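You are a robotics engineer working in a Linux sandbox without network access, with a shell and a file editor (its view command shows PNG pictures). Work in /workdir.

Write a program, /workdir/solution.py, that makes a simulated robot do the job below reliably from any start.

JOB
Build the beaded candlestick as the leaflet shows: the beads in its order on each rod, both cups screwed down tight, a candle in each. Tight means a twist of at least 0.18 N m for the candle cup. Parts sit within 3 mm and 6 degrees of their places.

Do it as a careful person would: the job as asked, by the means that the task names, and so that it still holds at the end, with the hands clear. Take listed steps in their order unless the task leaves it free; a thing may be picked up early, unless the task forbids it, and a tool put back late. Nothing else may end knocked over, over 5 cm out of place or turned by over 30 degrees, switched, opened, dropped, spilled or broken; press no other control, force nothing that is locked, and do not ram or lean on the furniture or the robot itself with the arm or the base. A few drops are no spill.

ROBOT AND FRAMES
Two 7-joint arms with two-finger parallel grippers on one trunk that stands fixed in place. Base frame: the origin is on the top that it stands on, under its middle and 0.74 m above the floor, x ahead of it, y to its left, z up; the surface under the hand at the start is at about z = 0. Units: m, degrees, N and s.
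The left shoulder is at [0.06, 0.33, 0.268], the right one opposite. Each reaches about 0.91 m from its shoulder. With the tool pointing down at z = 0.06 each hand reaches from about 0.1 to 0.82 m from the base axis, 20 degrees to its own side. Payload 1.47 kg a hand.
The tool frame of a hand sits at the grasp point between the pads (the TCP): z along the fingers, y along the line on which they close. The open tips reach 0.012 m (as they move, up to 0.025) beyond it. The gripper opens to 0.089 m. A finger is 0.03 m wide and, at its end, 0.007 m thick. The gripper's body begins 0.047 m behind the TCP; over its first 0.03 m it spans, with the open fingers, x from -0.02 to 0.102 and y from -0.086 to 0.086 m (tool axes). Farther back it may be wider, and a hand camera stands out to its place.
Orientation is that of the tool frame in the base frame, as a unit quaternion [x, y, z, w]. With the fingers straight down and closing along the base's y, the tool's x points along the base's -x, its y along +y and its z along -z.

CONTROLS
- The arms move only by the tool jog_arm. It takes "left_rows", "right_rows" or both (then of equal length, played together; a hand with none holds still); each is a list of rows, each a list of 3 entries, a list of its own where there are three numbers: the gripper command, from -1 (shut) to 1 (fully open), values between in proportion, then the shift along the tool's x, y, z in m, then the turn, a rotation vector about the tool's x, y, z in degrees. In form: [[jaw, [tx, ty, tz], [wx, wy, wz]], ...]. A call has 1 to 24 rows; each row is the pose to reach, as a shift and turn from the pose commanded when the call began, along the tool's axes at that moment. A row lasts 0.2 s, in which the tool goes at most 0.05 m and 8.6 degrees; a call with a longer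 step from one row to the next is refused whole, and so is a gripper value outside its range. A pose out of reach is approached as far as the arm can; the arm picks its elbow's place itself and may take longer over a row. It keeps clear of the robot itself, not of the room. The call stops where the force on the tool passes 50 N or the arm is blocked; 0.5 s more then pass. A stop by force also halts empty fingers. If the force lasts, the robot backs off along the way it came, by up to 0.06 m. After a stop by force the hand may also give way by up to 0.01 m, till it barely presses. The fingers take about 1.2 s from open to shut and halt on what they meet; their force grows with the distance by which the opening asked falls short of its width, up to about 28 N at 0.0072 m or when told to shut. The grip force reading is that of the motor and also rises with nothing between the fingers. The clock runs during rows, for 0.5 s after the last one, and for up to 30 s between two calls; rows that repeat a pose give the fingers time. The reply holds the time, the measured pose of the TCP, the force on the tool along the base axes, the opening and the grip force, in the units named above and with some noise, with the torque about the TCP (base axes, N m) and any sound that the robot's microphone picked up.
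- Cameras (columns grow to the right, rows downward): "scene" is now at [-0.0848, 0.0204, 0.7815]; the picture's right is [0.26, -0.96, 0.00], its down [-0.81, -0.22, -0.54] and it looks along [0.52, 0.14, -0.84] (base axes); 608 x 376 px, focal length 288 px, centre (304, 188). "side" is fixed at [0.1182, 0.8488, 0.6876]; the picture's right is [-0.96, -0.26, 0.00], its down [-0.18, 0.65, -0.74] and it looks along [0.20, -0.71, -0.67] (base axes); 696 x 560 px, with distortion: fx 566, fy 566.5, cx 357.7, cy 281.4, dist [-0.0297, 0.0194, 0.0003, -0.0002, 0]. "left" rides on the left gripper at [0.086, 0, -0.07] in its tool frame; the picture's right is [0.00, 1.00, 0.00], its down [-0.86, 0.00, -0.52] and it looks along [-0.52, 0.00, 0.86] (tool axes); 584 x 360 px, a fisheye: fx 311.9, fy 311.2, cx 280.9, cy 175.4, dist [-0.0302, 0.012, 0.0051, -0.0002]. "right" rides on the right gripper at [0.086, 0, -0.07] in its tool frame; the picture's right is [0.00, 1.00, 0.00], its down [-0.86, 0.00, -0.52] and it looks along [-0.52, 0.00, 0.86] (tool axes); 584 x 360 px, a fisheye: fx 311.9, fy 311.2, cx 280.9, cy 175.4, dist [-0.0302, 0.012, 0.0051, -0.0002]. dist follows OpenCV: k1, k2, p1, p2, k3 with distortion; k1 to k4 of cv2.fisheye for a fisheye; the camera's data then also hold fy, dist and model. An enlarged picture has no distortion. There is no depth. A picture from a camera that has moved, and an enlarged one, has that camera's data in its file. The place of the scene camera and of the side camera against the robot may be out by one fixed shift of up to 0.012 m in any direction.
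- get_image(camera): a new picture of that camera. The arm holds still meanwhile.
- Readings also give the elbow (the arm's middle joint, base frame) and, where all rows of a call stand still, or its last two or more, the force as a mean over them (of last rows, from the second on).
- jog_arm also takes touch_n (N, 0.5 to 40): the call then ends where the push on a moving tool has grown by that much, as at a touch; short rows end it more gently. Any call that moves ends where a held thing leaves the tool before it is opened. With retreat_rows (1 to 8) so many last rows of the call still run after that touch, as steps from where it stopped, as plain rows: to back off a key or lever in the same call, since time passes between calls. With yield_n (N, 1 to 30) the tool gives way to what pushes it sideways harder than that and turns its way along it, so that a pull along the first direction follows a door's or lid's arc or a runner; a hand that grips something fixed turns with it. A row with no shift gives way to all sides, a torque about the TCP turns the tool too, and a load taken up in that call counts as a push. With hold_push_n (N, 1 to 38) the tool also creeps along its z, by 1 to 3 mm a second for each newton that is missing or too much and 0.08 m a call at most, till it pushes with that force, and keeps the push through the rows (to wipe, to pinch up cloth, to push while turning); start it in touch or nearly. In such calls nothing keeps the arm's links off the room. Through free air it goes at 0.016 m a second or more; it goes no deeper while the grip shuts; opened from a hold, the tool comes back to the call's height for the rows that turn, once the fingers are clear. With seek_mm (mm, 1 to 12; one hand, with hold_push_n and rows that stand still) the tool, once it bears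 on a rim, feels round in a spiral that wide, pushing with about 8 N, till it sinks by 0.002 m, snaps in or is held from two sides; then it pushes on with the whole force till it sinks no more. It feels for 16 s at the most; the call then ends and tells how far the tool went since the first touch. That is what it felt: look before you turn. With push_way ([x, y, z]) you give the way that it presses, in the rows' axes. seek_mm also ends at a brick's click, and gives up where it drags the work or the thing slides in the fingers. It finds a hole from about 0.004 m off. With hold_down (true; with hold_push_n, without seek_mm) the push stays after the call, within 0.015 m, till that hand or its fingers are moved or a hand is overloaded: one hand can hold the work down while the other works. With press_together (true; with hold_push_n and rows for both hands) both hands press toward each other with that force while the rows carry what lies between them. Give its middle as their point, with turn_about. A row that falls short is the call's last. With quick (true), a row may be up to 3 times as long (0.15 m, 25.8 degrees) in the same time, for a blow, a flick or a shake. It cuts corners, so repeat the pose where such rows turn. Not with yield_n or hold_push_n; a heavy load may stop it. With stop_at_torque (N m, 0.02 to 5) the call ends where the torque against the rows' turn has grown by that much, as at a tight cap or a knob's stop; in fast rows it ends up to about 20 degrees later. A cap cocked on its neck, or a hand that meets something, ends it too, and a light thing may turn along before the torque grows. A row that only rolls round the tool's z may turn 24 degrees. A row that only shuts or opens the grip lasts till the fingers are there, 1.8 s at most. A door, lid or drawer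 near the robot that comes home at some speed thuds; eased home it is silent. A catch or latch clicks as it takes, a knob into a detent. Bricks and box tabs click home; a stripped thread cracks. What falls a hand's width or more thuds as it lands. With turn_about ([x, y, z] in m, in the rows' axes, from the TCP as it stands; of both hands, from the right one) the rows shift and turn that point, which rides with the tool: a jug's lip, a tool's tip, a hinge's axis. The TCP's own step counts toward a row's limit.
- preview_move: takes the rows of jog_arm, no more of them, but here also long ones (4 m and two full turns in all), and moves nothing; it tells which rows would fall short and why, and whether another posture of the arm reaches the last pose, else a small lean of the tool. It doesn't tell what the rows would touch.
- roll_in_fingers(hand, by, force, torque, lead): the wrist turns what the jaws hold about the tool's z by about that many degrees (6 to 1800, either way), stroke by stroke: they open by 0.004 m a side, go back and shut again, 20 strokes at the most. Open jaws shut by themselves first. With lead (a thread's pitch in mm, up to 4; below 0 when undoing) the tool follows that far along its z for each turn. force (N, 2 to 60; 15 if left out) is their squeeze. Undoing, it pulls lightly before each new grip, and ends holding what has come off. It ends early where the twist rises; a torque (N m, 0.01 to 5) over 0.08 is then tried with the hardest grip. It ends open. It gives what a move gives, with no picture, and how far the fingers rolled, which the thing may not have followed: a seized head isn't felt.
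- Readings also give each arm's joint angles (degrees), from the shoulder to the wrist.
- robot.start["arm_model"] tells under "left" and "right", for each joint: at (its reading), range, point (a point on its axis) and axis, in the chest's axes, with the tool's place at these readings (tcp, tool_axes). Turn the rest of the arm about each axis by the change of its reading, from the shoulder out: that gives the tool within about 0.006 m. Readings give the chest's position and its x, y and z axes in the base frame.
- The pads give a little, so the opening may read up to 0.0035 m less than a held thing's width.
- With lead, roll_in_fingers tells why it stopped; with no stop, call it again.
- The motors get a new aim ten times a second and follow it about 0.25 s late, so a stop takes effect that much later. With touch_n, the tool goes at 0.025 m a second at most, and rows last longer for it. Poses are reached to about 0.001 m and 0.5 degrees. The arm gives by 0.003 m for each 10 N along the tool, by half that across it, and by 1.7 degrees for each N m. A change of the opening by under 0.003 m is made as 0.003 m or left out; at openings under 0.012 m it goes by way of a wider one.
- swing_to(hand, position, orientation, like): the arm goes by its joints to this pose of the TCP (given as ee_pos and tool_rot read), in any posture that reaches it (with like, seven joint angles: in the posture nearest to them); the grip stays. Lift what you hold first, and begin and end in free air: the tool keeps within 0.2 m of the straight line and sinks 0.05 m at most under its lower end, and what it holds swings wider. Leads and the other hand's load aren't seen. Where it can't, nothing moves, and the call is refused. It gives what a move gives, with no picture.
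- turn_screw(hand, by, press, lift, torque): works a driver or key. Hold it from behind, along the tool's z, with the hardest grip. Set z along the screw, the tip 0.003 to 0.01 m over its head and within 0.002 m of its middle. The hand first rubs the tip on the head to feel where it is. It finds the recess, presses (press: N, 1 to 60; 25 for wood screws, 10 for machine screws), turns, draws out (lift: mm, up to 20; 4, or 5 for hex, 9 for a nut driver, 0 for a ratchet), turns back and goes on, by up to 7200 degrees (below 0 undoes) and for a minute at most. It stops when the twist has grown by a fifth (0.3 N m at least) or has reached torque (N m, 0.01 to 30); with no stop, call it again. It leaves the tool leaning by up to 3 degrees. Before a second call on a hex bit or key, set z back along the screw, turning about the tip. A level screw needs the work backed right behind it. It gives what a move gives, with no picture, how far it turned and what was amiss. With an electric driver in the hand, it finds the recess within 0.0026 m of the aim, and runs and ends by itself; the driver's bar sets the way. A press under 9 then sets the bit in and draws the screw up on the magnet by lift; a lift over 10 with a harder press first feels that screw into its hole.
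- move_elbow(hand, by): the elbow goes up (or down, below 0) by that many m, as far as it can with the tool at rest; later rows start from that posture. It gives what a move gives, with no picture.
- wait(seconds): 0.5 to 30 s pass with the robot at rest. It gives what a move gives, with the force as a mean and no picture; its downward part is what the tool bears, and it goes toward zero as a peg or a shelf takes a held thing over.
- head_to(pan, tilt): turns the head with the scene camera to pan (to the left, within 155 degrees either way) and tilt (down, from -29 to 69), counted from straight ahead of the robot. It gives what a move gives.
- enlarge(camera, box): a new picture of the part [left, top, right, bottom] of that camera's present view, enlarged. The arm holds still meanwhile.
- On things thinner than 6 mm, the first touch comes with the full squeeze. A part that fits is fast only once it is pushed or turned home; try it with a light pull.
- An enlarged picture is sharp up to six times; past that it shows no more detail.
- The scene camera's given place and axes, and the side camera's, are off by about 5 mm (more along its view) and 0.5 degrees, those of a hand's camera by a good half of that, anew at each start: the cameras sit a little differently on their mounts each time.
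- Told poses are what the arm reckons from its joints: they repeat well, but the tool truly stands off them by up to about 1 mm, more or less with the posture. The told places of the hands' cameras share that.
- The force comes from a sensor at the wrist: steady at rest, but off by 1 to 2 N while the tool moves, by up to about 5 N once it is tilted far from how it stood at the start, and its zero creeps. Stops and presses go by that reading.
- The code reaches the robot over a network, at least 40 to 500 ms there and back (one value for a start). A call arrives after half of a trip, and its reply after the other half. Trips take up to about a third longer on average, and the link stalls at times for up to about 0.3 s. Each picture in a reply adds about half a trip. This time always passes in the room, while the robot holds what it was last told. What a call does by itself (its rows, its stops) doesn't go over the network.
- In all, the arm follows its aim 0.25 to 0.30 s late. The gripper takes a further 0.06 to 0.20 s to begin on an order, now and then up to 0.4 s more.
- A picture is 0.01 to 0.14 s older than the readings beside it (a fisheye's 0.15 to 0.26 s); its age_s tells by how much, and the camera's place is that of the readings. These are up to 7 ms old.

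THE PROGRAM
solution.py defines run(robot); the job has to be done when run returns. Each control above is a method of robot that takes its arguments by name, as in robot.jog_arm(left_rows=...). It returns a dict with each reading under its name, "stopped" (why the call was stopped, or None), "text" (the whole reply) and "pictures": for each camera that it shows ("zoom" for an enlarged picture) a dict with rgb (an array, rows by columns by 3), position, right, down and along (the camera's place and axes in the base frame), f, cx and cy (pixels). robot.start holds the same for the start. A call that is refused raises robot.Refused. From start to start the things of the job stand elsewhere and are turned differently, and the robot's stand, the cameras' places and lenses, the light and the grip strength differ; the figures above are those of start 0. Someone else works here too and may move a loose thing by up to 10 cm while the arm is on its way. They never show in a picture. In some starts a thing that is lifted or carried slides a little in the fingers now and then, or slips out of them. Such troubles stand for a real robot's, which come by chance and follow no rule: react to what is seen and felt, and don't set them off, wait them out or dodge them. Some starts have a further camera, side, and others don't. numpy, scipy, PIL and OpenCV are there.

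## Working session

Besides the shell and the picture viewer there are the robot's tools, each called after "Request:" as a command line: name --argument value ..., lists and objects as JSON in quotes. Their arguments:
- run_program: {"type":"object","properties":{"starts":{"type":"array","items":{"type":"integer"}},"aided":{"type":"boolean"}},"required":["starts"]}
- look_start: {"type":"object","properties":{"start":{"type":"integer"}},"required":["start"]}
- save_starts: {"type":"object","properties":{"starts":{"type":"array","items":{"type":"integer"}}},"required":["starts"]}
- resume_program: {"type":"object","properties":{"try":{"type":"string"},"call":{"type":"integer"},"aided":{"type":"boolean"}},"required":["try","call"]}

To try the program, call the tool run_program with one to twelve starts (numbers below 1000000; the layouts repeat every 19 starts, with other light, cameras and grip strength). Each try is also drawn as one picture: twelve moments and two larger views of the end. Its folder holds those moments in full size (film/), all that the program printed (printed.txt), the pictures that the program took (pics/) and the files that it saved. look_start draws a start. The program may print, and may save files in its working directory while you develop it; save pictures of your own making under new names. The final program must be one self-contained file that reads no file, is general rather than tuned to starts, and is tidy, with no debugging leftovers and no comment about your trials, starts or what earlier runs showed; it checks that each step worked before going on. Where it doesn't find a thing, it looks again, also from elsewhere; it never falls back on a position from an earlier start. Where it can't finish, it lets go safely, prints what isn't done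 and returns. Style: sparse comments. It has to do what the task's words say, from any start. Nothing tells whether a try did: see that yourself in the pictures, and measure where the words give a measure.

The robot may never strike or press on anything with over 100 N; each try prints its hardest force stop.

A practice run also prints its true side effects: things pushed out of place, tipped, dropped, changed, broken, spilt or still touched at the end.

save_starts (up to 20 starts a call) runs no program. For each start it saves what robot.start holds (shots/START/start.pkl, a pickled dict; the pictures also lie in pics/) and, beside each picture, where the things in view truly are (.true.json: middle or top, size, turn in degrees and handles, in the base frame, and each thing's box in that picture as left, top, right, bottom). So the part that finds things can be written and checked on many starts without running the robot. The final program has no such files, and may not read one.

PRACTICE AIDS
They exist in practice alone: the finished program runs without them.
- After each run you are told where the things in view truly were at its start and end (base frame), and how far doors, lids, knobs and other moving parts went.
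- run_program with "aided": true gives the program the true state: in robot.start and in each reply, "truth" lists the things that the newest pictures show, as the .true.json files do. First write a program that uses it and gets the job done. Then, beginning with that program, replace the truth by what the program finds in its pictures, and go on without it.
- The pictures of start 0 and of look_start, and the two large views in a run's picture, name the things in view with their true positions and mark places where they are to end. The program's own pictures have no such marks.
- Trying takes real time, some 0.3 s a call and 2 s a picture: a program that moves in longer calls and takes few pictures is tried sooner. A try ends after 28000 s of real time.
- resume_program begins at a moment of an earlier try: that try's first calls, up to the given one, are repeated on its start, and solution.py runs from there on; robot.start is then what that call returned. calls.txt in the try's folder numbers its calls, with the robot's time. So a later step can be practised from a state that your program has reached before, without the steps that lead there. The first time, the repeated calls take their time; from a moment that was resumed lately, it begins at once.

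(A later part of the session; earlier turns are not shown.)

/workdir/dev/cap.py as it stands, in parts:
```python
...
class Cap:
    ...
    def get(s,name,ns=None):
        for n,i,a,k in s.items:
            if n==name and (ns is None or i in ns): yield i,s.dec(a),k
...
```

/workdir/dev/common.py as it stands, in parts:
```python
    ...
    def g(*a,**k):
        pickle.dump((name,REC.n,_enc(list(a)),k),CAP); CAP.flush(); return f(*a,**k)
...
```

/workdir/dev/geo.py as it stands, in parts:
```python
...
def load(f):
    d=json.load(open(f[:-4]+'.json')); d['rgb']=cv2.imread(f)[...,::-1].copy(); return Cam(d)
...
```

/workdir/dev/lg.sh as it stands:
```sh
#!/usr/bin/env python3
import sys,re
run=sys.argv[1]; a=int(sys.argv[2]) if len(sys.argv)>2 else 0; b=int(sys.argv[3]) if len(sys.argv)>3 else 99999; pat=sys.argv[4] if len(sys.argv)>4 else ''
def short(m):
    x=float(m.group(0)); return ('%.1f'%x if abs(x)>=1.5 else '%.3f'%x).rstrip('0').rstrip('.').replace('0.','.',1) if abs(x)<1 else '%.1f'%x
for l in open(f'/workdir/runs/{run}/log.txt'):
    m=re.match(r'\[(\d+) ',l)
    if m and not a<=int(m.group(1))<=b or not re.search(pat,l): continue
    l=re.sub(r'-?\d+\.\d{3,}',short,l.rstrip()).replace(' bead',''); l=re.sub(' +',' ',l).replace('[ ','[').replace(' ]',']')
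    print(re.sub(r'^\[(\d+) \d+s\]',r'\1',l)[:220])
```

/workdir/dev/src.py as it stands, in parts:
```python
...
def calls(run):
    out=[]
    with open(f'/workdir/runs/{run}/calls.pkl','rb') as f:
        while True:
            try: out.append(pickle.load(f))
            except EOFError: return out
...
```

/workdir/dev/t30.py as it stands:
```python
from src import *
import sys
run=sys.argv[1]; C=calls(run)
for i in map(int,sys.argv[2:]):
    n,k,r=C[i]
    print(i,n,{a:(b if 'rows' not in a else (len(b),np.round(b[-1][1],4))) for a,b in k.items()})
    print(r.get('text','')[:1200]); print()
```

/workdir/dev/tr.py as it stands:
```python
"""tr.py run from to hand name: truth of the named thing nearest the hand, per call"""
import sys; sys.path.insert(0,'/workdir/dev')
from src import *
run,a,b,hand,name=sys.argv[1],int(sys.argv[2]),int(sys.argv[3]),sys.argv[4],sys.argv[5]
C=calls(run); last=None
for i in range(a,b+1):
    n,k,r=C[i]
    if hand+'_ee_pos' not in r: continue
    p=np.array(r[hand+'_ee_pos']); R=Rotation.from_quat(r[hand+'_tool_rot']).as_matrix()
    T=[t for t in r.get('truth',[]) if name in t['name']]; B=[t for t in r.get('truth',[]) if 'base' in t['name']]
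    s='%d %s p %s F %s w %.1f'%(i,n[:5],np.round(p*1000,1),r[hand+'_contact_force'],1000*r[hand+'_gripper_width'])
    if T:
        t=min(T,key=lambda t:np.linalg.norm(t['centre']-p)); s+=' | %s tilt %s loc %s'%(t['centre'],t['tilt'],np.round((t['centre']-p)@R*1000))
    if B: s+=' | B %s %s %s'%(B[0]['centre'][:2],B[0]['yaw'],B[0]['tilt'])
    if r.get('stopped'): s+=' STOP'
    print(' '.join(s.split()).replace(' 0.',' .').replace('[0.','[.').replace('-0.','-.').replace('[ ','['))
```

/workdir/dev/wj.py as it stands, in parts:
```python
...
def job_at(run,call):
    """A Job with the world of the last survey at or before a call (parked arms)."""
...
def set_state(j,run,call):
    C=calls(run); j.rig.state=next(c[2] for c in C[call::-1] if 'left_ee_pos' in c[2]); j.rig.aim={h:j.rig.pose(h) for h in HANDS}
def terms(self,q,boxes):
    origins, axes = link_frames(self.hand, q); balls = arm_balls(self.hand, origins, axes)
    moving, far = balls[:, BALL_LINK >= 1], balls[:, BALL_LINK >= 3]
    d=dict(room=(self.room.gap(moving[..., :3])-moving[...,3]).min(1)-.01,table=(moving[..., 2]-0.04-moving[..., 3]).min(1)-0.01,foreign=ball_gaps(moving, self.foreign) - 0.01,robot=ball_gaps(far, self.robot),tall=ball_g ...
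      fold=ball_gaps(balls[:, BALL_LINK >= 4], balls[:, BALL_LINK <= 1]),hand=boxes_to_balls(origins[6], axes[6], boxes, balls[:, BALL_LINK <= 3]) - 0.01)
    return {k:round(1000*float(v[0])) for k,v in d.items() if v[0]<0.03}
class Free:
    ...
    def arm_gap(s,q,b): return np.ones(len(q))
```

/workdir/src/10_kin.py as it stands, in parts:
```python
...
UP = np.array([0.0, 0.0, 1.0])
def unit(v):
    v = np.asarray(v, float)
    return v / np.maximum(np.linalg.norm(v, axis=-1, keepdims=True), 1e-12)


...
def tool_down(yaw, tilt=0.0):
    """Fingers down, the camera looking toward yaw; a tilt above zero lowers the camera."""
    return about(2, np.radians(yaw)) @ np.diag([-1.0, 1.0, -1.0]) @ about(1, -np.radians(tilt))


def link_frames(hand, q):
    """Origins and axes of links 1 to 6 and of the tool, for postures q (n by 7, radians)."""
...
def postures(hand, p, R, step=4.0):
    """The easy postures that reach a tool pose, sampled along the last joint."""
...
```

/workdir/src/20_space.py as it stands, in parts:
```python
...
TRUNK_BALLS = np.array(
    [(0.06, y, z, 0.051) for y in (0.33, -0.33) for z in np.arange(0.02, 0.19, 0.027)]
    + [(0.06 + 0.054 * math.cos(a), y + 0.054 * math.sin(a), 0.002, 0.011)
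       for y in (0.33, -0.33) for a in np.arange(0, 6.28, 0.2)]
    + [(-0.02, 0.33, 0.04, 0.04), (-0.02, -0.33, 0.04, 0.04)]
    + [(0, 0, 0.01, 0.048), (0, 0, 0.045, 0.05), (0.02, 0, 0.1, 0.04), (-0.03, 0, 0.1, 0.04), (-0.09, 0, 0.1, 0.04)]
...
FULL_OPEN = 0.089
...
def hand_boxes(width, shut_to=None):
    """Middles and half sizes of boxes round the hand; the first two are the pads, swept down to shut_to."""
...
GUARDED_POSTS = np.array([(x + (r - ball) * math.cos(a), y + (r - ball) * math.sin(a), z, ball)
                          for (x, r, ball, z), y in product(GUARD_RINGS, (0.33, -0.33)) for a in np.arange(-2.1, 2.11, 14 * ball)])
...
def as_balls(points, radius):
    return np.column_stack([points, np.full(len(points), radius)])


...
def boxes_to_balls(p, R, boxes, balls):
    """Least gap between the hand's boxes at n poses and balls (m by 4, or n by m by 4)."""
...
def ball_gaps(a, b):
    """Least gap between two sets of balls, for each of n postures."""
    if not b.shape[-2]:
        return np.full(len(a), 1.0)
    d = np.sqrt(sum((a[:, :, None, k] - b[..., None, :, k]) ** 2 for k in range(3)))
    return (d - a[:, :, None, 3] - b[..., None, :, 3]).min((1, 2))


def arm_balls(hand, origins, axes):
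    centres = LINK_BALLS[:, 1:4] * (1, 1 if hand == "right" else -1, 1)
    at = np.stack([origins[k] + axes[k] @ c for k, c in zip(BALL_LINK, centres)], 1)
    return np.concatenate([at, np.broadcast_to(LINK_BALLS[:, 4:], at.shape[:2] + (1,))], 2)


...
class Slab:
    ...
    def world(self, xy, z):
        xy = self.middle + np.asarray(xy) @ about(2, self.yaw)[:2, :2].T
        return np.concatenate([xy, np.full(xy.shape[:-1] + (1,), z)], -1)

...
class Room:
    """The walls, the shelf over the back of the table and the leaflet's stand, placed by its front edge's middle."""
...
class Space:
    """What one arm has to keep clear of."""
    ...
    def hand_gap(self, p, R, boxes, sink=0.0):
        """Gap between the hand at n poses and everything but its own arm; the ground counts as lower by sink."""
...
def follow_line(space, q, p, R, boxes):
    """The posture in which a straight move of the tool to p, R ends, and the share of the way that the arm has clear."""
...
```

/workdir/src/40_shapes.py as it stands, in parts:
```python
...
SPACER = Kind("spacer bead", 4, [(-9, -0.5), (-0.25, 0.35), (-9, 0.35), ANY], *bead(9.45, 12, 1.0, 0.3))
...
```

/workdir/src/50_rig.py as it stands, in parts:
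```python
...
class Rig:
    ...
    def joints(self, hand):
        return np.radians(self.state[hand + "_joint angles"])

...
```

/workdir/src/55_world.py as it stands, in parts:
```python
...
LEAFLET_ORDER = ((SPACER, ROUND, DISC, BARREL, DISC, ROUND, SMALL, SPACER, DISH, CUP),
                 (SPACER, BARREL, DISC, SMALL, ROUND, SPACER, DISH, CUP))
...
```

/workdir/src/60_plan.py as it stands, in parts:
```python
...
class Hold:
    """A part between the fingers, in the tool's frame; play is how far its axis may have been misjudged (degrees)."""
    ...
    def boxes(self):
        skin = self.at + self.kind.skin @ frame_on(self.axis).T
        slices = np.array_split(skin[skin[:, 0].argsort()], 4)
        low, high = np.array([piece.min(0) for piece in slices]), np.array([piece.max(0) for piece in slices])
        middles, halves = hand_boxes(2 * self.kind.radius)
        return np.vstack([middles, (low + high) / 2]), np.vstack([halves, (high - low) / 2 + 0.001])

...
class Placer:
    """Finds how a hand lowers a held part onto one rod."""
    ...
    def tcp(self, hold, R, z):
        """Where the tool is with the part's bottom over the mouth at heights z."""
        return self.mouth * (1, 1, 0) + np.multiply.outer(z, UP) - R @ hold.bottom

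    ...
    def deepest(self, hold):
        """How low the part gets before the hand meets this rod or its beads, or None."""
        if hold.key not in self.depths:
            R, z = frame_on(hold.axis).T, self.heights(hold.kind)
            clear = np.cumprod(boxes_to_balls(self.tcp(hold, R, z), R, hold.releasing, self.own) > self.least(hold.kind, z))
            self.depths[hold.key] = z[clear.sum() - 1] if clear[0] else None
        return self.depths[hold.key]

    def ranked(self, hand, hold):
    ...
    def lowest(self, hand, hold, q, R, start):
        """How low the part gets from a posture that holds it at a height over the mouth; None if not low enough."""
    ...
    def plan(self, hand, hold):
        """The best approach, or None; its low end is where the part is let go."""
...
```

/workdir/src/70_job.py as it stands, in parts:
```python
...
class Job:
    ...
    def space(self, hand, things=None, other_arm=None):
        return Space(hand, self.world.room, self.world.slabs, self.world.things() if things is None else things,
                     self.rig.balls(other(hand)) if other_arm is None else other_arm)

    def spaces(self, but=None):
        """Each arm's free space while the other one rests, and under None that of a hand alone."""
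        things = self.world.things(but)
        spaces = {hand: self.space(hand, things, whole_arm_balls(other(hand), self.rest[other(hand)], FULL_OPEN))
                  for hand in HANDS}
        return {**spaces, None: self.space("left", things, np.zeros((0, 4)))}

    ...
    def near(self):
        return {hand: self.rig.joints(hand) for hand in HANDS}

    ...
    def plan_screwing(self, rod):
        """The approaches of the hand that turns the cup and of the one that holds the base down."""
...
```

```bash
cd /workdir/dev && export OMP_NUM_THREADS=1 OPENBLAS_NUM_THREADS=1 && cat > t62.py <<'E'
from wj import *
from collections import Counter
rows=[r for r in pickle.load(open('/tmp/sw4.pkl','rb')) if r['h']=='right']
for lo,hi in((-70,-58),(-58,-54),(-54,-50),(-50,-47),(-47,-44),(-44,-40),(-40,-30),(-30,90)):
    m=[r for r in rows if lo<=r['like'][1]<hi]; u={tuple((r['like']/2).round()):r for r in m}
    print(lo,hi,len(m),'distinct',len(u),'astray',sum(r['e']['d']>.025 for r in m),'in 030:',sum(r['run'][:3]=='030' for r in m))
for run in sorted({r['run'] for r in rows if r['run'][:3]=='030'}):
    m=[r for r in rows if r['run']==run]; c=Counter(tuple(r['like'].round().astype(int).tolist()) for r in m)
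    print(run,'%.3f'%job_at(run,100).world.room.side_wall,len(m),c.most_common(1),sorted(int(r['like'][1]) for r in m if r['like'][1]<-49.5 and c[tuple(r['like'].round().astype(int).tolist())]<4))
E
python3 t62.py | sed 's/  */ /g'; dev=1; /workdir/dev/lg.sh 030_start21 560 700 | tail -22 | cut -c1-160
```

```text
-70 -58 158 distinct 88 astray 12 in 030: 2
-58 -54 177 distinct 111 astray 5 in 030: 56
-54 -50 314 distinct 125 astray 4 in 030: 88
-50 -47 252 distinct 89 astray 2 in 030: 93
-47 -44 161 distinct 82 astray 0 in 030: 48
-44 -40 139 distinct 98 astray 0 in 030: 47
-40 -30 525 distinct 271 astray 0 in 030: 123
-30 90 1060 distinct 732 astray 1 in 030: 371
030_start19 -0.529 46 [((-34, -46, 5, 122, 4, 104, -150), 8)] [-54, -50, -50]
030_start20 -0.481 67 [((-35, -51, 13, 123, 10, 107, -144), 10)] [-57, -55, -55, -52, -52, -50, -50, -49]
030_start21 -0.479 150 [((-26, -50, 9, 123, 7, 106, -138), 22)] [-57, -55, -55, -55, -55, -54, -54, -54, -53, -52, -52, -52, -51, -51, -50, -50, -49, -49]
030_start22 -0.531 39 [((-34, -46, 5, 122, 4, 104, -150), 7)] [-54, -50, -50]
030_start23 -0.531 87 [((-64, -50, 18, 121, 14, 107, 132), 10)] [-55, -55, -55, -55, -55, -54, -54, -54, -52, -52, -52, -51, -51, -51, -50, -50, -50, -50, -50]
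030_start24 -0.525 84 [((-38, -54, 2, 125, 2, 109, -156), 10)] [-56, -55, -55, -54, -54, -54, -54, -54, -54, -54, -54, -54, -53, -53, -53, -53, -52, -51, -51, -51, -50, -49]
030_start32 -0.479 200 [((-26, -50, 9, 123, 7, 106, -138), 24)] [-54, -54, -52, -52, -51, -50, -50]
030_start33 -0.475 74 [((-35, -51, 13, 123, 10, 107, -144), 10)] [-60, -55, -55, -54, -53, -52, -51, -50, -50, -49]
030_start35 -0.481 81 [((4, -48, 2, 123, 1, 105, -114), 6)] [-58, -55, -55, -55, -54, -54, -54, -54, -54, -53, -53, -52, -52, -52, -52, -51, -51, -51, -51, -51, -50, -49]
560 held across 0.3 along 0.0 turn 0 0.69 vs 0.69
560 aim hold [.532 -.023 19.7] [-.001 .002 -1.] 0.69 mouth [.172 .177 .136] [-.753 .723 .429] 0.75
561 TROUBLE the spacer can't be lowered as it is held
562 TROUBLE the spacer can't go on as it is held
612 survey tips [array([.272, .162, .172]), array([.172, .175, .136])] 19 weak [('spacer', [.371, .302, .015], 0.38), ('small', [.315, .268, 0.01], 0.38), ('rou
612 grasp spacer right at [0.36 .099 .006] [0. 0. 1.] cost 1.89 z [0. 0. -1.] True
614 TROUBLE the swing went astray: None
652 survey tips [array([.273, .163, .172]), array([.173, .176, .136])] 19 weak [('disc', [.351, 0.37, .015], 0.4), ('small', [.355, .482, .018], 0.37), ('disc',
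652 END t 1497.0
```

```bash
cd /workdir/dev && export OMP_NUM_THREADS=1 OPENBLAS_NUM_THREADS=1 && cat > t63.py <<'E'
from wj import *
def parts_gap(space,p,R,boxes):
    p=np.atleast_2d(p); Rr=np.broadcast_to(R,(len(p),3,3))
    o=space.robot[len(TRUNK_BALLS):]
    return {k:(1000*boxes_to_balls(p,Rr,boxes,b)).round().astype(int).tolist() for k,b in dict(things=space.things,trunk=TRUNK_BALLS,guard=GUARDED_POSTS,other=o).items()}
run='030_start21'; j=job_at(run,180); set_state(j,run,180); st=j.world.stand
print('left',np.degrees(j.rig.joints('left')).round(),'rest',np.degrees(j.rest['left']).round(),'right',np.degrees(j.rig.joints('right')).round())
hold=Hold(SPACER,np.array([.000164,0,.0199]),np.array([0,0,-1.])); j.held['right']=hold
for tip in((.173,.176),(.172,.177)):
    st.tips[1][:2]=tip
    pl=Placer(st,1,j.spaces(),j.near()); o=pl.plan('right',hold); print(tip,o and (o.cost,np.degrees(o.q).round(),o.low,o.R[:,0]))
set_state(j,run,181); p,R=j.rig.aim['right']; print(p,R[:,0],np.degrees(j.rig.joints('right')).round())
z=np.linspace(0.16,0.10,7); P=pl.tcp(hold,R,z); sp=j.spaces()['right']
print(pl.deepest(hold),sp.hand_gap(P,R,hold.releasing,0.005),parts_gap(sp,P,R,hold.releasing))
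for x in P: q,s=follow_line(sp,j.rig.joints('right'),x,R,hold.boxes); print(s,terms(sp,q[None],hold.boxes))
print('----')
run='030_start32'; j=job_at(run,789); set_state(j,run,777); st=j.world.stand
st.stacks[0][:]=LEAFLET_ORDER[0]; st.stacks[1][:]=LEAFLET_ORDER[1]; st.tight[1]=True; st.tips[0][:2]=(.188,.21)
ov,pr=j.plan_screwing(0); set_state(j,run,789); sp=j.space('right'); P=ov.low+np.outer((0,.03,.05,.07),UP); b=j.boxes('right')
print(ov.hand,np.degrees(ov.q).round(),np.degrees(j.rig.joints('right')).round(),np.degrees(j.rig.joints('left')).round(),sp.hand_gap(P,ov.R,b),parts_gap(sp,P,ov.R,b))
for x in P: q,s=follow_line(sp,j.rig.joints('right'),x,ov.R,b); print(s,terms(sp,q[None],b))
E
python3 t63.py | sed 's/0\././g;s/  */ /g'
```

```text
left [ -1. -46. -7. 122. -5. 104. -136.] rest [ 7. -48. -14. 121. -11. 106. -126.] right [ 5. 4. 28. 121. -2. 56. 117.]
(.173, .176) (np.float64(.324264413562007), array([ 49., 11., 31., 106., -6., 65., 12.]), array([.1729, .1761, .0943]), array([ .7872, -.6167, . ]))
(.172, .177) (np.float64(.32059801940078875), array([ 5., 11., 3., 106., -6., 65., 12.]), array([.1719, .1771, .0943]), array([ .7872, -.6167, . ]))
[.172 .1767 .1817] [ .7861 -.618 -.0051] [ 48. 14. 31. 11. -8. 58. 121.]
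.06837500000000002 [.0263 .0171 .0092 .0064 .0064 .0064 .0064] {'things': [26, 17, 9, 6, 6, 6, 6], 'trunk': [105, 100, 96, 92, 89, 86, 84], 'guard': [96, 92, 86, 80, 74, 70, 66], 'other': [40, 40, 40, 40, 40, 42, 44]}
1.0 {}
1.0 {}
1.0 {}
1.0 {}
1.0 {}
1.0 {}
1.0 {}
----
right [ 7. 15. 7. 89. -2. 76. -12.] [ 72. 15. 6. 89. -1. 76. -12.] [ -11. -46. -6. 122. -5. 104. -136.] [-.0189 -.0177 -.0109 .0147] {'things': [6, 13, 32, 52], 'trunk': [88, 99, 105, 113], 'guard': [73, 81, 91, 103], 'other': [8, 9, 16, 28]}
1.0 {}
1.0 {}
1.0 {}
1.0 {}
```

```bash
cd /workdir/dev && export OMP_NUM_THREADS=1 OPENBLAS_NUM_THREADS=1 && cat > t63.py <<'E'
from wj import *
def parts_gap(space,p,R,boxes):
    p=np.atleast_2d(p); Rr=np.broadcast_to(R,(len(p),3,3))
    o=space.robot[len(TRUNK_BALLS):]
    return {k:(1000*boxes_to_balls(p,Rr,boxes,b)).round().astype(int).tolist() for k,b in dict(things=space.things,trunk=TRUNK_BALLS,guard=GUARDED_POSTS,other=o).items()}
if __name__=='__main__':
  run='030_start21'; j=job_at(run,180); set_state(j,run,181); st=j.world.stand; j.rest['left']=j.rig.joints('left')
  st.stacks[0][:]=[SPACER]; print(st.stacks)
  hold=Hold(SPACER,np.array([.000164,0,.0199]),unit([-.002,-.002,-1.])); j.held['right']=hold
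  j.world.parts=[p for p in j.world.parts if np.linalg.norm(p.at[:2]-(.349,-.03))>.01]
  for tip in((.173,.176),(.172,.177)):
    st.tips[1][:2]=tip
    pl=Placer(st,1,j.spaces(),j.near()); o=pl.plan('right',hold); print(tip,o and (o.cost,np.degrees(o.q).round(),o.low,o.R[:,0]))
    sp=j.spaces()['right']
    for c,q,R in pl.ranked('right',hold)[:14]:
        P=pl.tcp(hold,R,np.array([.197,.15,.11])); print('%.2f'%c,np.degrees(q).round(),pl.lowest('right',hold,q,R,pl.hover),sp.hand_gap(P,R,hold.releasing,0.005),parts_gap(sp,P,R,hold.releasing)['other'],follow_line(sp,q,P[-1],R,hold.boxes)[1],terms(sp,q[None],hold.boxes))
E
python3 t63.py | sed 's/  */ /g'
```

```text
([<src.Kind object at 0x7f3f16b4fcb0>], [])
(0.173, 0.176) (np.float64(0.30432405157963), array([ 48., 11., 32., 106., -6., 64., 120.]), array([0.1729, 0.176 , 0.0943]), array([ 0.7873, -0.6166, -0.002 ]))
0.13 [ 48. 11. 32. 106. -6. 64. 120.] 0.06837500000000002 [0.0174 0.0107 0.0064] [30, 24, 26] 1.0 {}
0.17 [ 60. 10. 19. 106. -3. 64. 138.] 0.06837500000000002 [0.0153 0.0085 0.0064] [28, 21, 24] 1.0 {}
0.19 [ 48. 11. 32. 106. -6. 65. 60.] None [ 0.0077 -0.0099 -0.0098] [21, 17, 17] 1.0 {}
0.19 [ 59. 10. 19. 106. -4. 64. 78.] None [ 0.0147 -0.0076 -0.0075] [28, 19, 20] 1.0 {}
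0.21 [ 73. 9. 5. 106. -1. 64. 96.] 0.10345454545454547 [0.0156 0.0088 0.0064] [29, 22, 24] 1.0 {}
0.23 [ 39. 12. 42. 106. -9. 65. 102.] 0.10345454545454547 [0.0156 0.0088 0.0064] [29, 22, 24] 1.0 {}
0.24 [ 74. 9. 4. 106. -1. 64. 156.] 0.06837500000000002 [0.0152 0.007 0.0064] [28, 20, 20] 1.0 {}
0.24 [ 48. 11. 32. 106. -6. 65. 0.] None [ 0.0078 -0.0103 -0.0103] [21, 17, 17] 1.0 {}
0.25 [ 59. 10. 19. 106. -4. 65. 18.] None [-0.0138 -0.0116 0.0064] [13, 15, 26] 1.0 {}
0.27 [ 73. 10. 5. 106. -1. 64. 36.] None [-0.014 -0.0117 0.0064] [13, 15, 26] 1.0 {}
0.28 [ 38. 13. 42. 106. -9. 65. 42.] None [-0.014 -0.0117 0.0064] [13, 15, 26] 1.0 {}
0.29 [ 49. 11. 31. 106. -6. 65. -60.] None [-0.0527 -0.0564 -0.0335] [-26, -29, -6] 1.0 {}
0.30 [ 60. 10. 18. 106. -4. 65. -42.] None [-0.0489 -0.0519 -0.0312] [-22, -25, -4] 1.0 {}
0.30 [ 88. 10. -11. 106. 2. 64. 114.] 0.06837500000000002 [0.0174 0.0107 0.0064] [30, 24, 26] 1.0 {}
(0.172, 0.177) (np.float64(0.3037000001811709), array([ 49., 11., 31., 106., -6., 64., 120.]), array([0.1719, 0.177 , 0.0943]), array([ 0.7873, -0.6166, -0.002 ]))
0.13 [ 49. 11. 31. 106. -6. 64. 120.] 0.06837500000000002 [0.0161 0.0093 0.0064] [29, 22, 25] 1.0 {}
0.18 [ 61. 10. 17. 106. -3. 64. 138.] 0.06837500000000002 [0.014 0.0071 0.0064] [27, 20, 22] 1.0 {}
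0.18 [ 49. 11. 31. 106. -6. 65. 60.] None [-0.0077 -0.0113 -0.0112] [19, 16, 16] 1.0 {}
0.20 [ 61. 10. 18. 106. -3. 64. 78.] None [ 0.0135 -0.0089 -0.0088] [26, 18, 18] 1.0 {}
0.22 [ 74. 10. 4. 106. -1. 64. 96.] 0.10345454545454547 [0.0143 0.0074 0.0064] [27, 20, 23] 1.0 {}
0.22 [ 40. 12. 41. 106. -9. 65. 102.] 0.10345454545454547 [0.0143 0.0074 0.0064] [27, 20, 23] 1.0 {}
0.23 [ 49. 11. 31. 106. -6. 65. 0.] None [-0.0076 -0.0117 -0.0117] [19, 15, 15] 1.0 {}
0.24 [ 75. 10. 2. 106. -1. 64. 156.] None [ 0.014 -0.0084 -0.0083] [27, 19, 19] 1.0 {}
0.25 [ 61. 10. 18. 106. -3. 65. 18.] None [-0.0152 -0.0129 0.0064] [12, 14, 24] 1.0 {}
0.27 [ 74. 10. 4. 106. -1. 64. 36.] None [-0.0154 -0.0131 0.0064] [12, 14, 25] 1.0 {}
0.27 [ 40. 13. 41. 106. -9. 65. 42.] None [-0.0154 -0.0131 0.0064] [12, 14, 25] 1.0 {}
0.29 [ 50. 11. 30. 106. -6. 65. -60.] None [-0.0539 -0.0578 -0.0341] [-27, -31, -7] 1.0 {}
0.30 [ 33. 14. 49. 106. -12. 65. 144.] 0.06837500000000002 [0.014 0.0071 0.0064] [27, 20, 22] 1.0 {}
0.30 [ 61. 10. 17. 106. -3. 65. -42.] None [-0.0498 -0.0529 -0.0318] [-23, -26, -5] 1.0 {}
```

```bash
cd /workdir/dev && export OMP_NUM_THREADS=1 OPENBLAS_NUM_THREADS=1 && cat > t64.py <<'E'
from wj import *
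col=as_balls(np.array(list(product((.15,.25,.35),(.06,.18),(.2,.3,.4)))),0)
room=Room(-0.45,0.58,np.array([0.345,0.22,0])); boxes=hand_boxes(FULL_OPEN)
for h,side in(('left',1),('right',-1)):
    sp=Space(h,room,[],np.zeros((0,4)),np.zeros((0,4))); out=[]
    for x,y,z,yaw,tilt in product((.16,.2,.24,.28,.32),(.3,.34,.42,.5,.56),(.3,.36,.42),range(-120,121,30),(-20,0,20)):
        p,R=np.array([x,side*y,z]),tool_down(yaw,tilt)
        hg=sp.hand_gap(p[None],R,boxes)[0]
        if hg<0.029: continue
        q=postures(h,p,R,6); q=q[(q[:,1]>np.radians(-42))&(np.abs(q[:,4])<.7)&(np.abs(q[:,2])<1.1)&(np.abs(q[:,6])<2.4)]
        if not len(q): continue
        o,a=link_frames(h,q); b=arm_balls(h,o,a); g=sp.arm_gap(q,boxes); c=np.minimum(ball_gaps(b,col),.14); wall=(b[...,1]-b[...,3]+.45).min(1)
        cost=-20*c-3*(min(y,.48)+z)+60*np.maximum(.03-g,0)+.15*np.abs(q[:,[2,4]]).sum(1)+.05*abs(q[:,6])+3*np.maximum(-.1-o[2][:,0],0)*10+10*np.maximum(.06-wall,0)
        i=cost.argmin(); out.append((cost[i],np.degrees(q[i]).round(),p,yaw,tilt,g[i].round(3),c[i].round(3),wall[i].round(3),o[2][i].round(2)))
    for r in sorted(out,key=lambda r:r[0])[:8]: print(h,'%.2f'%r[0],*r[1:])
E
python3 t64.py | sed 's/  */ /g'
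```

```text
left -4.33 [ 33. -37. -55. 120. -15. 97. 48.] [0.32 0.5 0.3 ] -120 20 0.043 0.111 0.667 [-0.04 0.45 0.52]
left -4.27 [ 32. -41. -60. 117. -21. 102. 42.] [0.28 0.56 0.3 ] -120 20 0.041 0.109 0.666 [-0.06 0.46 0.51]
left -4.26 [ 33. -37. -55. 120. -15. 97. -132.] [0.32 0.5 0.3 ] 60 -20 0.043 0.111 0.667 [-0.04 0.45 0.52]
left -4.17 [ 28. -36. -61. 118. -13. 91. 66.] [0.32 0.56 0.3 ] -90 20 0.046 0.104 0.664 [-0.05 0.44 0.52]
left -4.16 [ 50. -41. -43. 129. -12. 98. -132.] [0.32 0.34 0.3 ] 30 -20 0.043 0.125 0.682 [-0.02 0.48 0.51]
left -4.15 [ 10. -41. -44. 104. -18. 124. 30.] [0.16 0.56 0.42] -120 20 0.055 0.082 0.656 [-0.1 0.39 0.51]
left -4.13 [ 25. -21. -60. 113. -8. 96. 30.] [0.32 0.56 0.3 ] -120 20 0.037 0.1 0.662 [0.01 0.4 0.55]
left -4.12 [ 28. -36. -61. 118. -13. 91. -114.] [0.32 0.56 0.3 ] 90 -20 0.046 0.104 0.664 [-0.05 0.44 0.52]
right -4.38 [ -3. -42. 19. 140. -7. 84. -78.] [ 0.32 -0.3 0.3 ] -90 20 0.034 0.14 0.052 [-0.1 -0.3 0.52]
right -4.38 [-28. -40. 29. 135. 0. 89. -66.] [ 0.32 -0.34 0.3 ] -120 20 0.026 0.14 0.068 [-0.06 -0.24 0.52]
right -4.36 [ -3. -42. 19. 140. -7. 84. 102.] [ 0.32 -0.3 0.3 ] 90 -20 0.034 0.14 0.052 [-0.1 -0.3 0.52]
right -4.09 [-24. -38. 32. 133. 2. 91. -60.] [ 0.32 -0.3 0.3 ] -120 20 0.024 0.14 0.068 [-0.06 -0.24 0.53]
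right -4.08 [-48. -39. 40. 130. 9. 96. 132.] [ 0.32 -0.34 0.3 ] 30 -20 0.023 0.14 0.068 [-0.02 -0.19 0.52]
right -4.03 [-24. -38. 32. 133. 2. 91. 120.] [ 0.32 -0.3 0.3 ] 60 -20 0.024 0.14 0.068 [-0.06 -0.24 0.53]
right -3.87 [ 2. -40. 14. 138. -6. 95. -48.] [ 0.28 -0.3 0.3 ] -120 20 0.024 0.14 0.034 [-0.09 -0.32 0.52]
right -3.79 [ 2. -40. 14. 138. -6. 95. 132.] [ 0.28 -0.3 0.3 ] 60 -20 0.024 0.14 0.034 [-0.09 -0.32 0.52]
```

```bash
cd /workdir && dev/lg.sh 030_start32 345 480 'grasp|seen|TROUBLE|down|grip' | cut -c1-170; dev/lg.sh 030_start32 560 665 | cut -c1-150; dev/lg.sh 030_start19 345 365 | cut -c1-170;  dev/lg.sh 030_start35 625 645 | cut -c1-170
```

```text
348 grasp round left at [.211 .275 .012] [0. 0. 1.] cost 0.72 z [-.433 -0.75 -0.5] True
354 seen round [.211 .275 .013] [.419 .893 .163] d [.46 .238 1.1] edges 0.71 colour 0.95
354 TROUBLE the round lies otherwise than it seemed
355 grasp round right at [.414 -.107 .014] [-.976 .077 -.206] cost 0.91 z [.033 -.003 -1] True
365 seen round [.414 -.106 .013] [-.584 .067 .809] d [-.088 1.6 -.277] edges 0.60 colour 0.95
365 TROUBLE the round lies otherwise than it seemed
366 grasp round left at [.414 -.107 .015] [-.584 .067 .809] cost 0.11 z [-.24 .027 -.97] True
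376 seen round [.415 -.106 .013] [-.982 .11 -.157] d [.985 1.7 -1.7] edges 0.77 colour 0.95
376 TROUBLE the round lies otherwise than it seemed
419 grasp round left at [.211 .277 .012] [0. 0. 1.] cost 0.72 z [-.433 -0.75 -0.5] True
427 seen round [.211 .275 .013] [.514 .81 .283] d [.037 -1.5 1.1] edges 0.64 colour 0.95
427 TROUBLE the round lies otherwise than it seemed
428 grasp round left at [.211 .277 .014] [.514 .81 .283] cost 0.31 z [-.296 -.466 -.834] True
434 seen round [.211 .274 .014] [.415 .894 .17] d [-.321 -2.3 -.128] edges 0.75 colour 0.95
436 down [.475 .292 .159] [-0.2 0.3 0.5] hold [.008 0. .02] [.643 -0. -.766]
437 grip .028 [-0.3 0.3 0.9]
452 grasp round left at [.415 -.105 .014] [.14 .99 .003] cost 1.75 z [.07 .497 -.865] True
459 seen round [.415 -.104 .013] [.969 -.046 .242] d [-.116 .606 -.543] edges 0.66 colour 0.93
459 TROUBLE the round lies otherwise than it seemed
460 grasp round left at [.415 -.105 .014] [.969 -.046 .242] cost 0.81 z [.07 -.003 -.998] True
466 seen round [.414 -.106 .014] [.982 -.108 .156] d [-.491 -.508 -.138] edges 0.83 colour 0.95
468 down [.178 .623 .107] [0. 0.4 0.3] hold [.004 0. .013] [.985 -0. -.174]
469 grip .028 [-0.1 0.3 0.8]
567 seen spacer [.248 .017 .015] [0. 0. 1.] d [.672 -.538 -.193] edges 0.79 colour 0.94
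569 down [.983 .06 -.005] [-0.3 -0.1 0.2] hold [-.004 0. .02] [0. 0. -1.]
570 grip .018 [-0.2 -0.1 0.2]
574 held across 0.5 along 0.0 turn 0 0.71 vs 0.71
574 aim hold [-3.0 -.025 20.0] [.001 .002 -1.] 0.71 mouth [.188 .205 .173] [-.346 .007 .815] 0.79
576 held across 0.5 along 0.0 turn 0 0.66 vs 0.66
576 aim hold [-3.0 -0.03 20.0] [-.002 .003 -1.] 0.66 mouth [.188 .205 .172] [-.897 -.07 .115] 0.80
577 TROUBLE the spacer can't be lowered as it is held
581 held across 0.6 along 0.0 turn 1 0.43 vs 0.43
581 aim hold [-2.9 -.003 20.0] [-.009 .002 -1.] 0.43 mouth [.188 .205 .173] [.564 .051 .556] 0.59
585 held across 10.7 along 0.0 turn 38 0.30 vs 0.06
585 aim hold [4.2 -.145 27.2] [-.556 -.257 -.791] 0.30 mouth [.188 .206 .172] [.301 .421 -.156] 0.64
589 held across 0.5 along 0.0 turn 0 0.65 vs 0.65
589 aim hold [-3.0 .032 20.0] [.004 -.003 -1.] 0.65 mouth [.188 .206 .172] [.292 .526 -.235] 0.70
591 held across 0.5 along 0.0 turn 1 0.60 vs 0.60
591 aim hold [-3.0 .02 19.9] [.009 -.007 -1] 0.60 mouth [.188 .206 .172] [.287 .622 -.321] 0.75
592 TROUBLE the spacer can't be lowered as it is held
592 TROUBLE the spacer can't go on as it is held
638 survey tips [array([.188, .205, .172]), array([.242, .121, .136])] 6 weak []
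638 grasp spacer right at [.36 .1 .006] [0. 0. 1.] cost 1.91 z [0. 0. -1.] True
646 seen spacer [.361 .1 .005] [0. 0. 1.] d [1.2 .383 -.533] edges 0.77 colour 0.93
648 down [-.003 .082 .135] [0. -0.2 -0.2] hold [-.004 0. .02] [0. 0. -1.]
649 grip .018 [-0.1 -0.1 0.]
653 held across 11.9 along 0.0 turn 0 0.06 vs 0.06
653 aim hold [4.3 .038 28.3] [-0 -0 -1.] 0.06 mouth [.189 .205 .172] [.506 .195 .035] 0.58
655 held across 0.4 along 0.0 turn 1 0.64 vs 0.64
655 aim hold [-3.9 -.104 20.1] [.004 .012 -1] 0.64 mouth [.188 .205 .172] [-.299 .862 .159] 0.78
657 held across 0.3 along -0.0 turn 0 0.31 vs 0.31
657 aim hold [-3.9 -.121 20.0] [-.001 -.001 -1.] 0.31 mouth [.188 .206 .172] [-.416 .95 .292] 0.78
658 TROUBLE the spacer can't be lowered as it is held
662 held across 0.4 along 0.0 turn 0 0.71 vs 0.71
662 aim hold [-3.8 -.005 20.1] [.008 .003 -1.] 0.71 mouth [.188 .205 .173] [.368 -.271 .908] 0.77
664 held across 0.4 along 0.0 turn 0 0.64 vs 0.64
664 aim hold [-3.8 -.083 20.1] [.002 .004 -1.] 0.64 mouth [.188 .205 .173] [.368 -.271 .908] 0.77
345 seen spacer [.351 -.07 .014] [0. 0. 1.] d [-1 1.3 -.842] edges 0.70 colour 0.93
347 down [.402 .049 .344] [0.2 0.2 0.8] hold [0. 0. .02] [0. 0. -1.]
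348 grip .018 [0. 0.5 0.8]
352 held across -0.3 along 0.0 turn 0 0.68 vs 0.68
352 aim hold [-.361 -0 19.8] [-.007 -.002 -1.] 0.68 mouth [.398 .072 .136] [.646 -.189 -.116] 0.67
354 held across -0.3 along 0.0 turn 1 0.59 vs 0.59
354 aim hold [-.317 .046 19.9] [-.011 -.006 -1] 0.59 mouth [.398 .072 .136] [.459 -.12 -.295] 0.72
357 enter True [.051 .58 2.4] [-0.3 0.2 0.3]
358 lean [-4. 0.3 6.1]
361 TROUBLE the arm can't bring the spacer down
626 seen cup [.289 -.078 .023] [-.443 .843 .305] d [-.75 -2.9 -.261] edges 0.78 colour 0.87
628 down [.006 -.338 -.13] [-0.6 -0.7 -0.5] hold [-.007 -0. .018] [.94 0. -.342]
629 grip .027 [-0.9 -1.5 0.1]
636 held across 1.6 along -0.4 turn 3 0.71 vs 0.71
636 aim hold [-4.8 .017 19.5] [.956 -.003 -.294] 0.71 mouth [.132 .145 .172] [.615 -1.3 .071] 0.36
638 held across 1.6 along -0.4 turn 3 0.64 vs 0.64
638 aim hold [-4.8 .015 19.4] [.956 .001 -.292] 0.64 mouth [.131 .144 .172] [.251 -1.4 .107] 0.54
639 TROUBLE the cup can't be lowered as it is held
644 held across 1.6 along -0.5 turn 3 0.62 vs 0.59
644 aim hold [-4.8 -.066 19.3] [.958 .001 -.287] 0.62 mouth [.131 .144 .172] [-.198 -.098 -.228] 0.44
```

```bash
cd /workdir/dev && export OMP_NUM_THREADS=1 OPENBLAS_NUM_THREADS=1 && cat > t65.py <<'E'
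from wj import *
run=sys.argv[1]; cs=calls(run); h=sys.argv[4]
for i in range(int(sys.argv[2]),int(sys.argv[3])+1):
    n,k,r=cs[i]
    if 'left_ee_pos' not in r: print(i,n); continue
    rows=k.get(h+'_rows'); print(i,n,'t',r['t'],rows and (len(rows),np.round(np.array(rows[-1][1])*1000,1)),k.get('touch_n'),np.round(np.array(r[h+'_ee_pos'])*1000,1),r[h+'_contact_force'],r[h+'_gripper_width'],np.round(r[h+'_joint angles']),(r['stopped'] or '')[:70],[l[:160] for l in r['text'].split('\n') if 'short' in l or 'reach' in l])
E
python3 t65.py 030_start19 355 368 right | sed 's/  */ /g'; python3 t65.py 030_start19 355 357 left | sed 's/  */ /g'; python3 t65.py 030_start21 78 81 left | sed 's/  */ /g'
```

```text
355 jog_arm t 944.1 None 6 [ 260.5 -420. 419.4] [0.4, 0.5, 1.6] 0.0351 [ -34. -46. 4. 122. 4. 104. -150.] []
356 jog_arm t 945.6 None 5 [ 260.5 -420. 419.4] [0.2, 0.4, 1.7] 0.0351 [ -34. -46. 4. 122. 4. 104. -150.] []
357 jog_arm t 948.4 None 7 [ 260.5 -420. 419.4] [0.1, 0.5, 1.7] 0.0351 [ -34. -46. 4. 122. 4. 104. -150.] stopped in row 9 (left hand): the force on the tool changed by as much []
358 jog_arm t 949.8 None None [ 260.5 -420. 419.4] [0.3, 0.4, 1.4] 0.0351 [ -34. -46. 4. 122. 4. 104. -150.] []
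359 jog_arm t 951.1 None None [ 260.5 -420. 419.4] [0.3, 0.6, 1.5] 0.0351 [ -34. -46. 4. 122. 4. 104. -150.] []
360 jog_arm t 952.4 None None [ 260.5 -420. 419.4] [0.1, 0.5, 1.6] 0.0351 [ -34. -46. 4. 122. 4. 104. -150.] []
361 jog_arm t 954.8 None 10 [ 260.5 -420. 419.4] [0.3, 0.4, 1.7] 0.0351 [ -34. -46. 4. 122. 4. 104. -150.] []
362 jog_arm t 958.3 None 12 [ 260.5 -420. 419.4] [0.1, 0.4, 1.8] 0.0351 [ -34. -46. 4. 122. 4. 104. -150.] []
363 swing_to t 960.6 None None [ 260.4 -420. 419.3] [0.3, 0.4, 1.8] 0.0351 [ -34. -46. 4. 122. 4. 104. -150.] []
364 swing_to t 962.1 None None [ 260.6 -419.9 419.3] [0.3, 0.4, 1.7] 0.0351 [ -34. -46. 4. 122. 4. 104. -150.] []
365 jog_arm t 963.4 None 6 [ 260.6 -420. 419.3] [0.2, 0.4, 1.6] 0.0351 [ -34. -46. 4. 122. 4. 104. -150.] []
366 enlarge
367 jog_arm t 968.0 None 6 [ 260.6 -419.9 419.3] [0.3, 0.4, 1.7] 0.0351 [ -34. -46. 4. 122. 4. 104. -150.] []
368 enlarge
355 jog_arm t 944.1 (3, array([-17.2, -42.4, 0.2])) 6 [398. 72. 181.7] [-0.3, 0.1, 0.0] 0.0183 [ 41. -5. -4. 130. -1. 55. -0.] []
356 jog_arm t 945.6 (3, array([ 0.1, 0.1, 11.1])) 5 [397.3 72. 170.5] [-0.2, 0.3, 0.1] 0.0183 [ 41. -4. -4. 131. -1. 53. -0.] []
357 jog_arm t 948.4 (10, array([ 0.6, -0.2, 17. ])) 7 [397.8 71.4 159.4] [-0.5, 0.5, 0.4] 0.0183 [ 41. -3. -4. 132. -1. 52. -0.] stopped in row 9 (left hand): the force on the tool changed by as much []
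78 enlarge
79 jog_arm t 150.4 (4, array([ 55. , -15.9, 25.5])) 6 [371. 289.3 79. ] [0.0, -0.1, -0.3] 0.0267 [-12. -10. 31. 155. -20. 42. 124.] []
80 jog_arm t 153.3 (3, array([-17.1, 0. , 47. ])) 5 [371.8 289.3 31.8] [0.0, -0.3, 0.3] 0.0267 [-15. 1. 31. 154. -35. 36. 136.] stopped in row 3 (left hand): the force on the tool changed by as much []
81 jog_arm t 161.9 (8, array([ 65.8, -0.5, -180.4])) 12 [371.7 289.2 223.2] [-0.5, 0.2, -0.4] 0.0267 [ -7. -28. 24. 143. -9. 68. 108.] []
```

```bash
cd /workdir/dev && export OMP_NUM_THREADS=1 OPENBLAS_NUM_THREADS=1 && python3 t65.py 030_start19 357 376 left | sed 's/  */ /g'; python3 t30.py 030_start19 357 361 | grep -vE "^(left|right)_|chest|head"; python3 tr.py 030_start19 356 362 left spacer | cut -c1-200
```

```text
357 jog_arm t 948.4 (10, array([ 0.6, -0.2, 17. ])) 7 [397.8 71.4 159.4] [-0.5, 0.5, 0.4] 0.0183 [ 41. -3. -4. 132. -1. 52. -0.] stopped in row 9 (left hand): the force on the tool changed by as much []
358 jog_arm t 949.8 (3, array([ 0.2, -0.8, 3. ])) None [398.2 71.4 159.5] [-4.2, 0.6, 6.2] 0.0183 [ 41. -3. -4. 132. -0. 52. -0.] []
359 jog_arm t 951.1 (2, array([-0.2, 0.8, -8. ])) None [398. 71.6 164.7] [-0.4, 0.3, 0.2] 0.0183 [ 41. -3. -4. 132. -1. 52. 0.] []
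360 jog_arm t 952.4 (2, array([-0.8, -0.3, -1.4])) None [397.9 72.8 165.8] [-0.3, 0.2, 0.1] 0.0183 [ 41. -4. -4. 132. -1. 52. 0.] []
361 jog_arm t 954.8 (8, array([ 0.1, 0.1, 12. ])) 10 [398.1 71.6 159.2] [-3.2, 0.8, 9.0] 0.0183 [ 41. -3. -3. 132. -0. 51. 0.] []
362 jog_arm t 958.3 (4, array([ -0.5, -0.2, -62. ])) 12 [397.5 72.4 216.3] [-0.2, 0.2, 0.2] 0.0183 [ 40. -7. -3. 127. -1. 61. 0.] []
363 swing_to t 960.6 None None [ 324.3 -171.3 374.3] [-0.3, 0.3, -0.1] 0.0183 [ 54. -4. 13. 110. -25. 48. -49.] []
364 swing_to t 962.1 None None [397.6 71.7 222.5] [-0.2, 0.1, 0.0] 0.0183 [ 40. -8. -2. 127. -1. 61. -60.] []
365 jog_arm t 963.4 (2, array([ 0., -0., -0.])) 6 [397.4 71.3 222.7] [-0.2, 0.2, 0.0] 0.0183 [ 40. -8. -2. 127. -1. 61. -60.] []
366 enlarge
367 jog_arm t 968.0 (4, array([18.4, 42.6, 40.6])) 6 [352.5 60.1 182.1] [-0.1, 0.2, 0.3] 0.0183 [ 42. -10. 1. 136. -1. 54. -55.] []
368 enlarge
369 jog_arm t 971.8 (3, array([-19. , -42.3, 0.7])) 6 [397.7 72.8 181.8] [-0.4, 0.3, 0.1] 0.0183 [ 40. -6. -3. 132. 1. 53. -62.] []
370 jog_arm t 973.3 (3, array([-0.2, 0.1, 11.2])) 5 [397.2 73. 170.3] [-0.1, 0.3, 0.1] 0.0183 [ 40. -5. -3. 133. 1. 51. -62.] []
371 jog_arm t 976.0 (10, array([-0.3, -0.1, 17. ])) 7 [397.6 72.5 158.9] [-0.2, 0.3, 0.0] 0.0183 [ 39. -4. -2. 134. 1. 49. -62.] stopped in row 9 (left hand): the force on the tool changed by as much []
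372 jog_arm t 977.4 (3, array([-0.3, -0. , 3. ])) None [397.5 73. 155.4] [-0.6, -0.2, -0.2] 0.0183 [ 39. -4. -2. 134. 1. 49. -61.] []
373 jog_arm t 978.7 (2, array([ 0.4, -0. , -8. ])) None [397.4 73.2 164.3] [-0.2, 0.2, 0.2] 0.0183 [ 39. -4. -2. 133. 1. 50. -61.] []
374 jog_arm t 979.9 (2, array([ 0.1, 0.2, -1.5])) None [397.2 73.2 165.3] [-0.3, 0.1, -0.1] 0.0183 [ 39. -5. -2. 133. 1. 51. -61.] []
375 jog_arm t 982.4 (8, array([-0.3, 0.1, 12. ])) 10 [397.5 72.6 153.4] [-0.3, 0.3, 0.1] 0.0183 [ 39. -3. -2. 134. 1. 49. -61.] []
376 jog_arm t 983.9 (2, array([-0.3, 0.1, 13. ])) 6 [397.5 72.5 140.2] [0.0, 0.2, 0.2] 0.0183 [ 39. -2. -2. 135. 1. 46. -61.] []
357 jog_arm {'left_rows': (10, array([ 0.0006, -0.0002,  0.017 ])), 'touch_n': 7}
t: 948.4
left joints allow a turn about the tool's z of: [170.0, -170.0]
stopped in row 9 (left hand): the force on the tool changed by as much as was asked; the commanded pose now lies on the row's line, as far along as the tool got

361 jog_arm {'left_rows': (8, array([0.0001, 0.0001, 0.012 ])), 'touch_n': 10}
t: 954.8
left joints allow a turn about the tool's z of: [170.0, -170.0]

356 jog_a p [397.3 72. 170.5] F [-.2, .3, .1] w 18.3 | [.397, .072, .023] tilt 0 loc [1. 1. 147.] | B [.348, .082] -11.0 0
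357 jog_a p [397.8 71.4 159.4] F [-.5, .5, .4] w 18.3 | [.397, .072, .023] tilt 0 loc [. 1. 136.] | B [.348, .082] -11.0 0 STOP
358 jog_a p [398.2 71.4 159.5] F [-4.2, .6, 6.2] w 18.3 | [.397, .072, .023] tilt 0 loc [-. 1. 137.] | B [.348, .082] -11.0 0
359 jog_a p [398. 71.6 164.7] F [-.4, .3, .2] w 18.3 | [.397, .072, .023] tilt 0 loc [. 1. 142.] | B [.348, .082] -11.0 0
360 jog_a p [397.9 72.8 165.8] F [-.3, .2, .1] w 18.3 | [.397, .072, .023] tilt 0 loc [1. 2. 143.] | B [.348, .082] -11.0 0
361 jog_a p [398.1 71.6 159.2] F [-3.2, .8, 9.0] w 18.3 | [.397, .072, .023] tilt 0 loc [-. 1. 136.] | B [.348, .082] -11.0 0
362 jog_a p [397.5 72.4 216.3] F [-.2, .2, .2] w 18.3 | [.397, .072, .023] tilt 0 loc [1. 2. 193.] | B [.348, .082] -11.0 0
```

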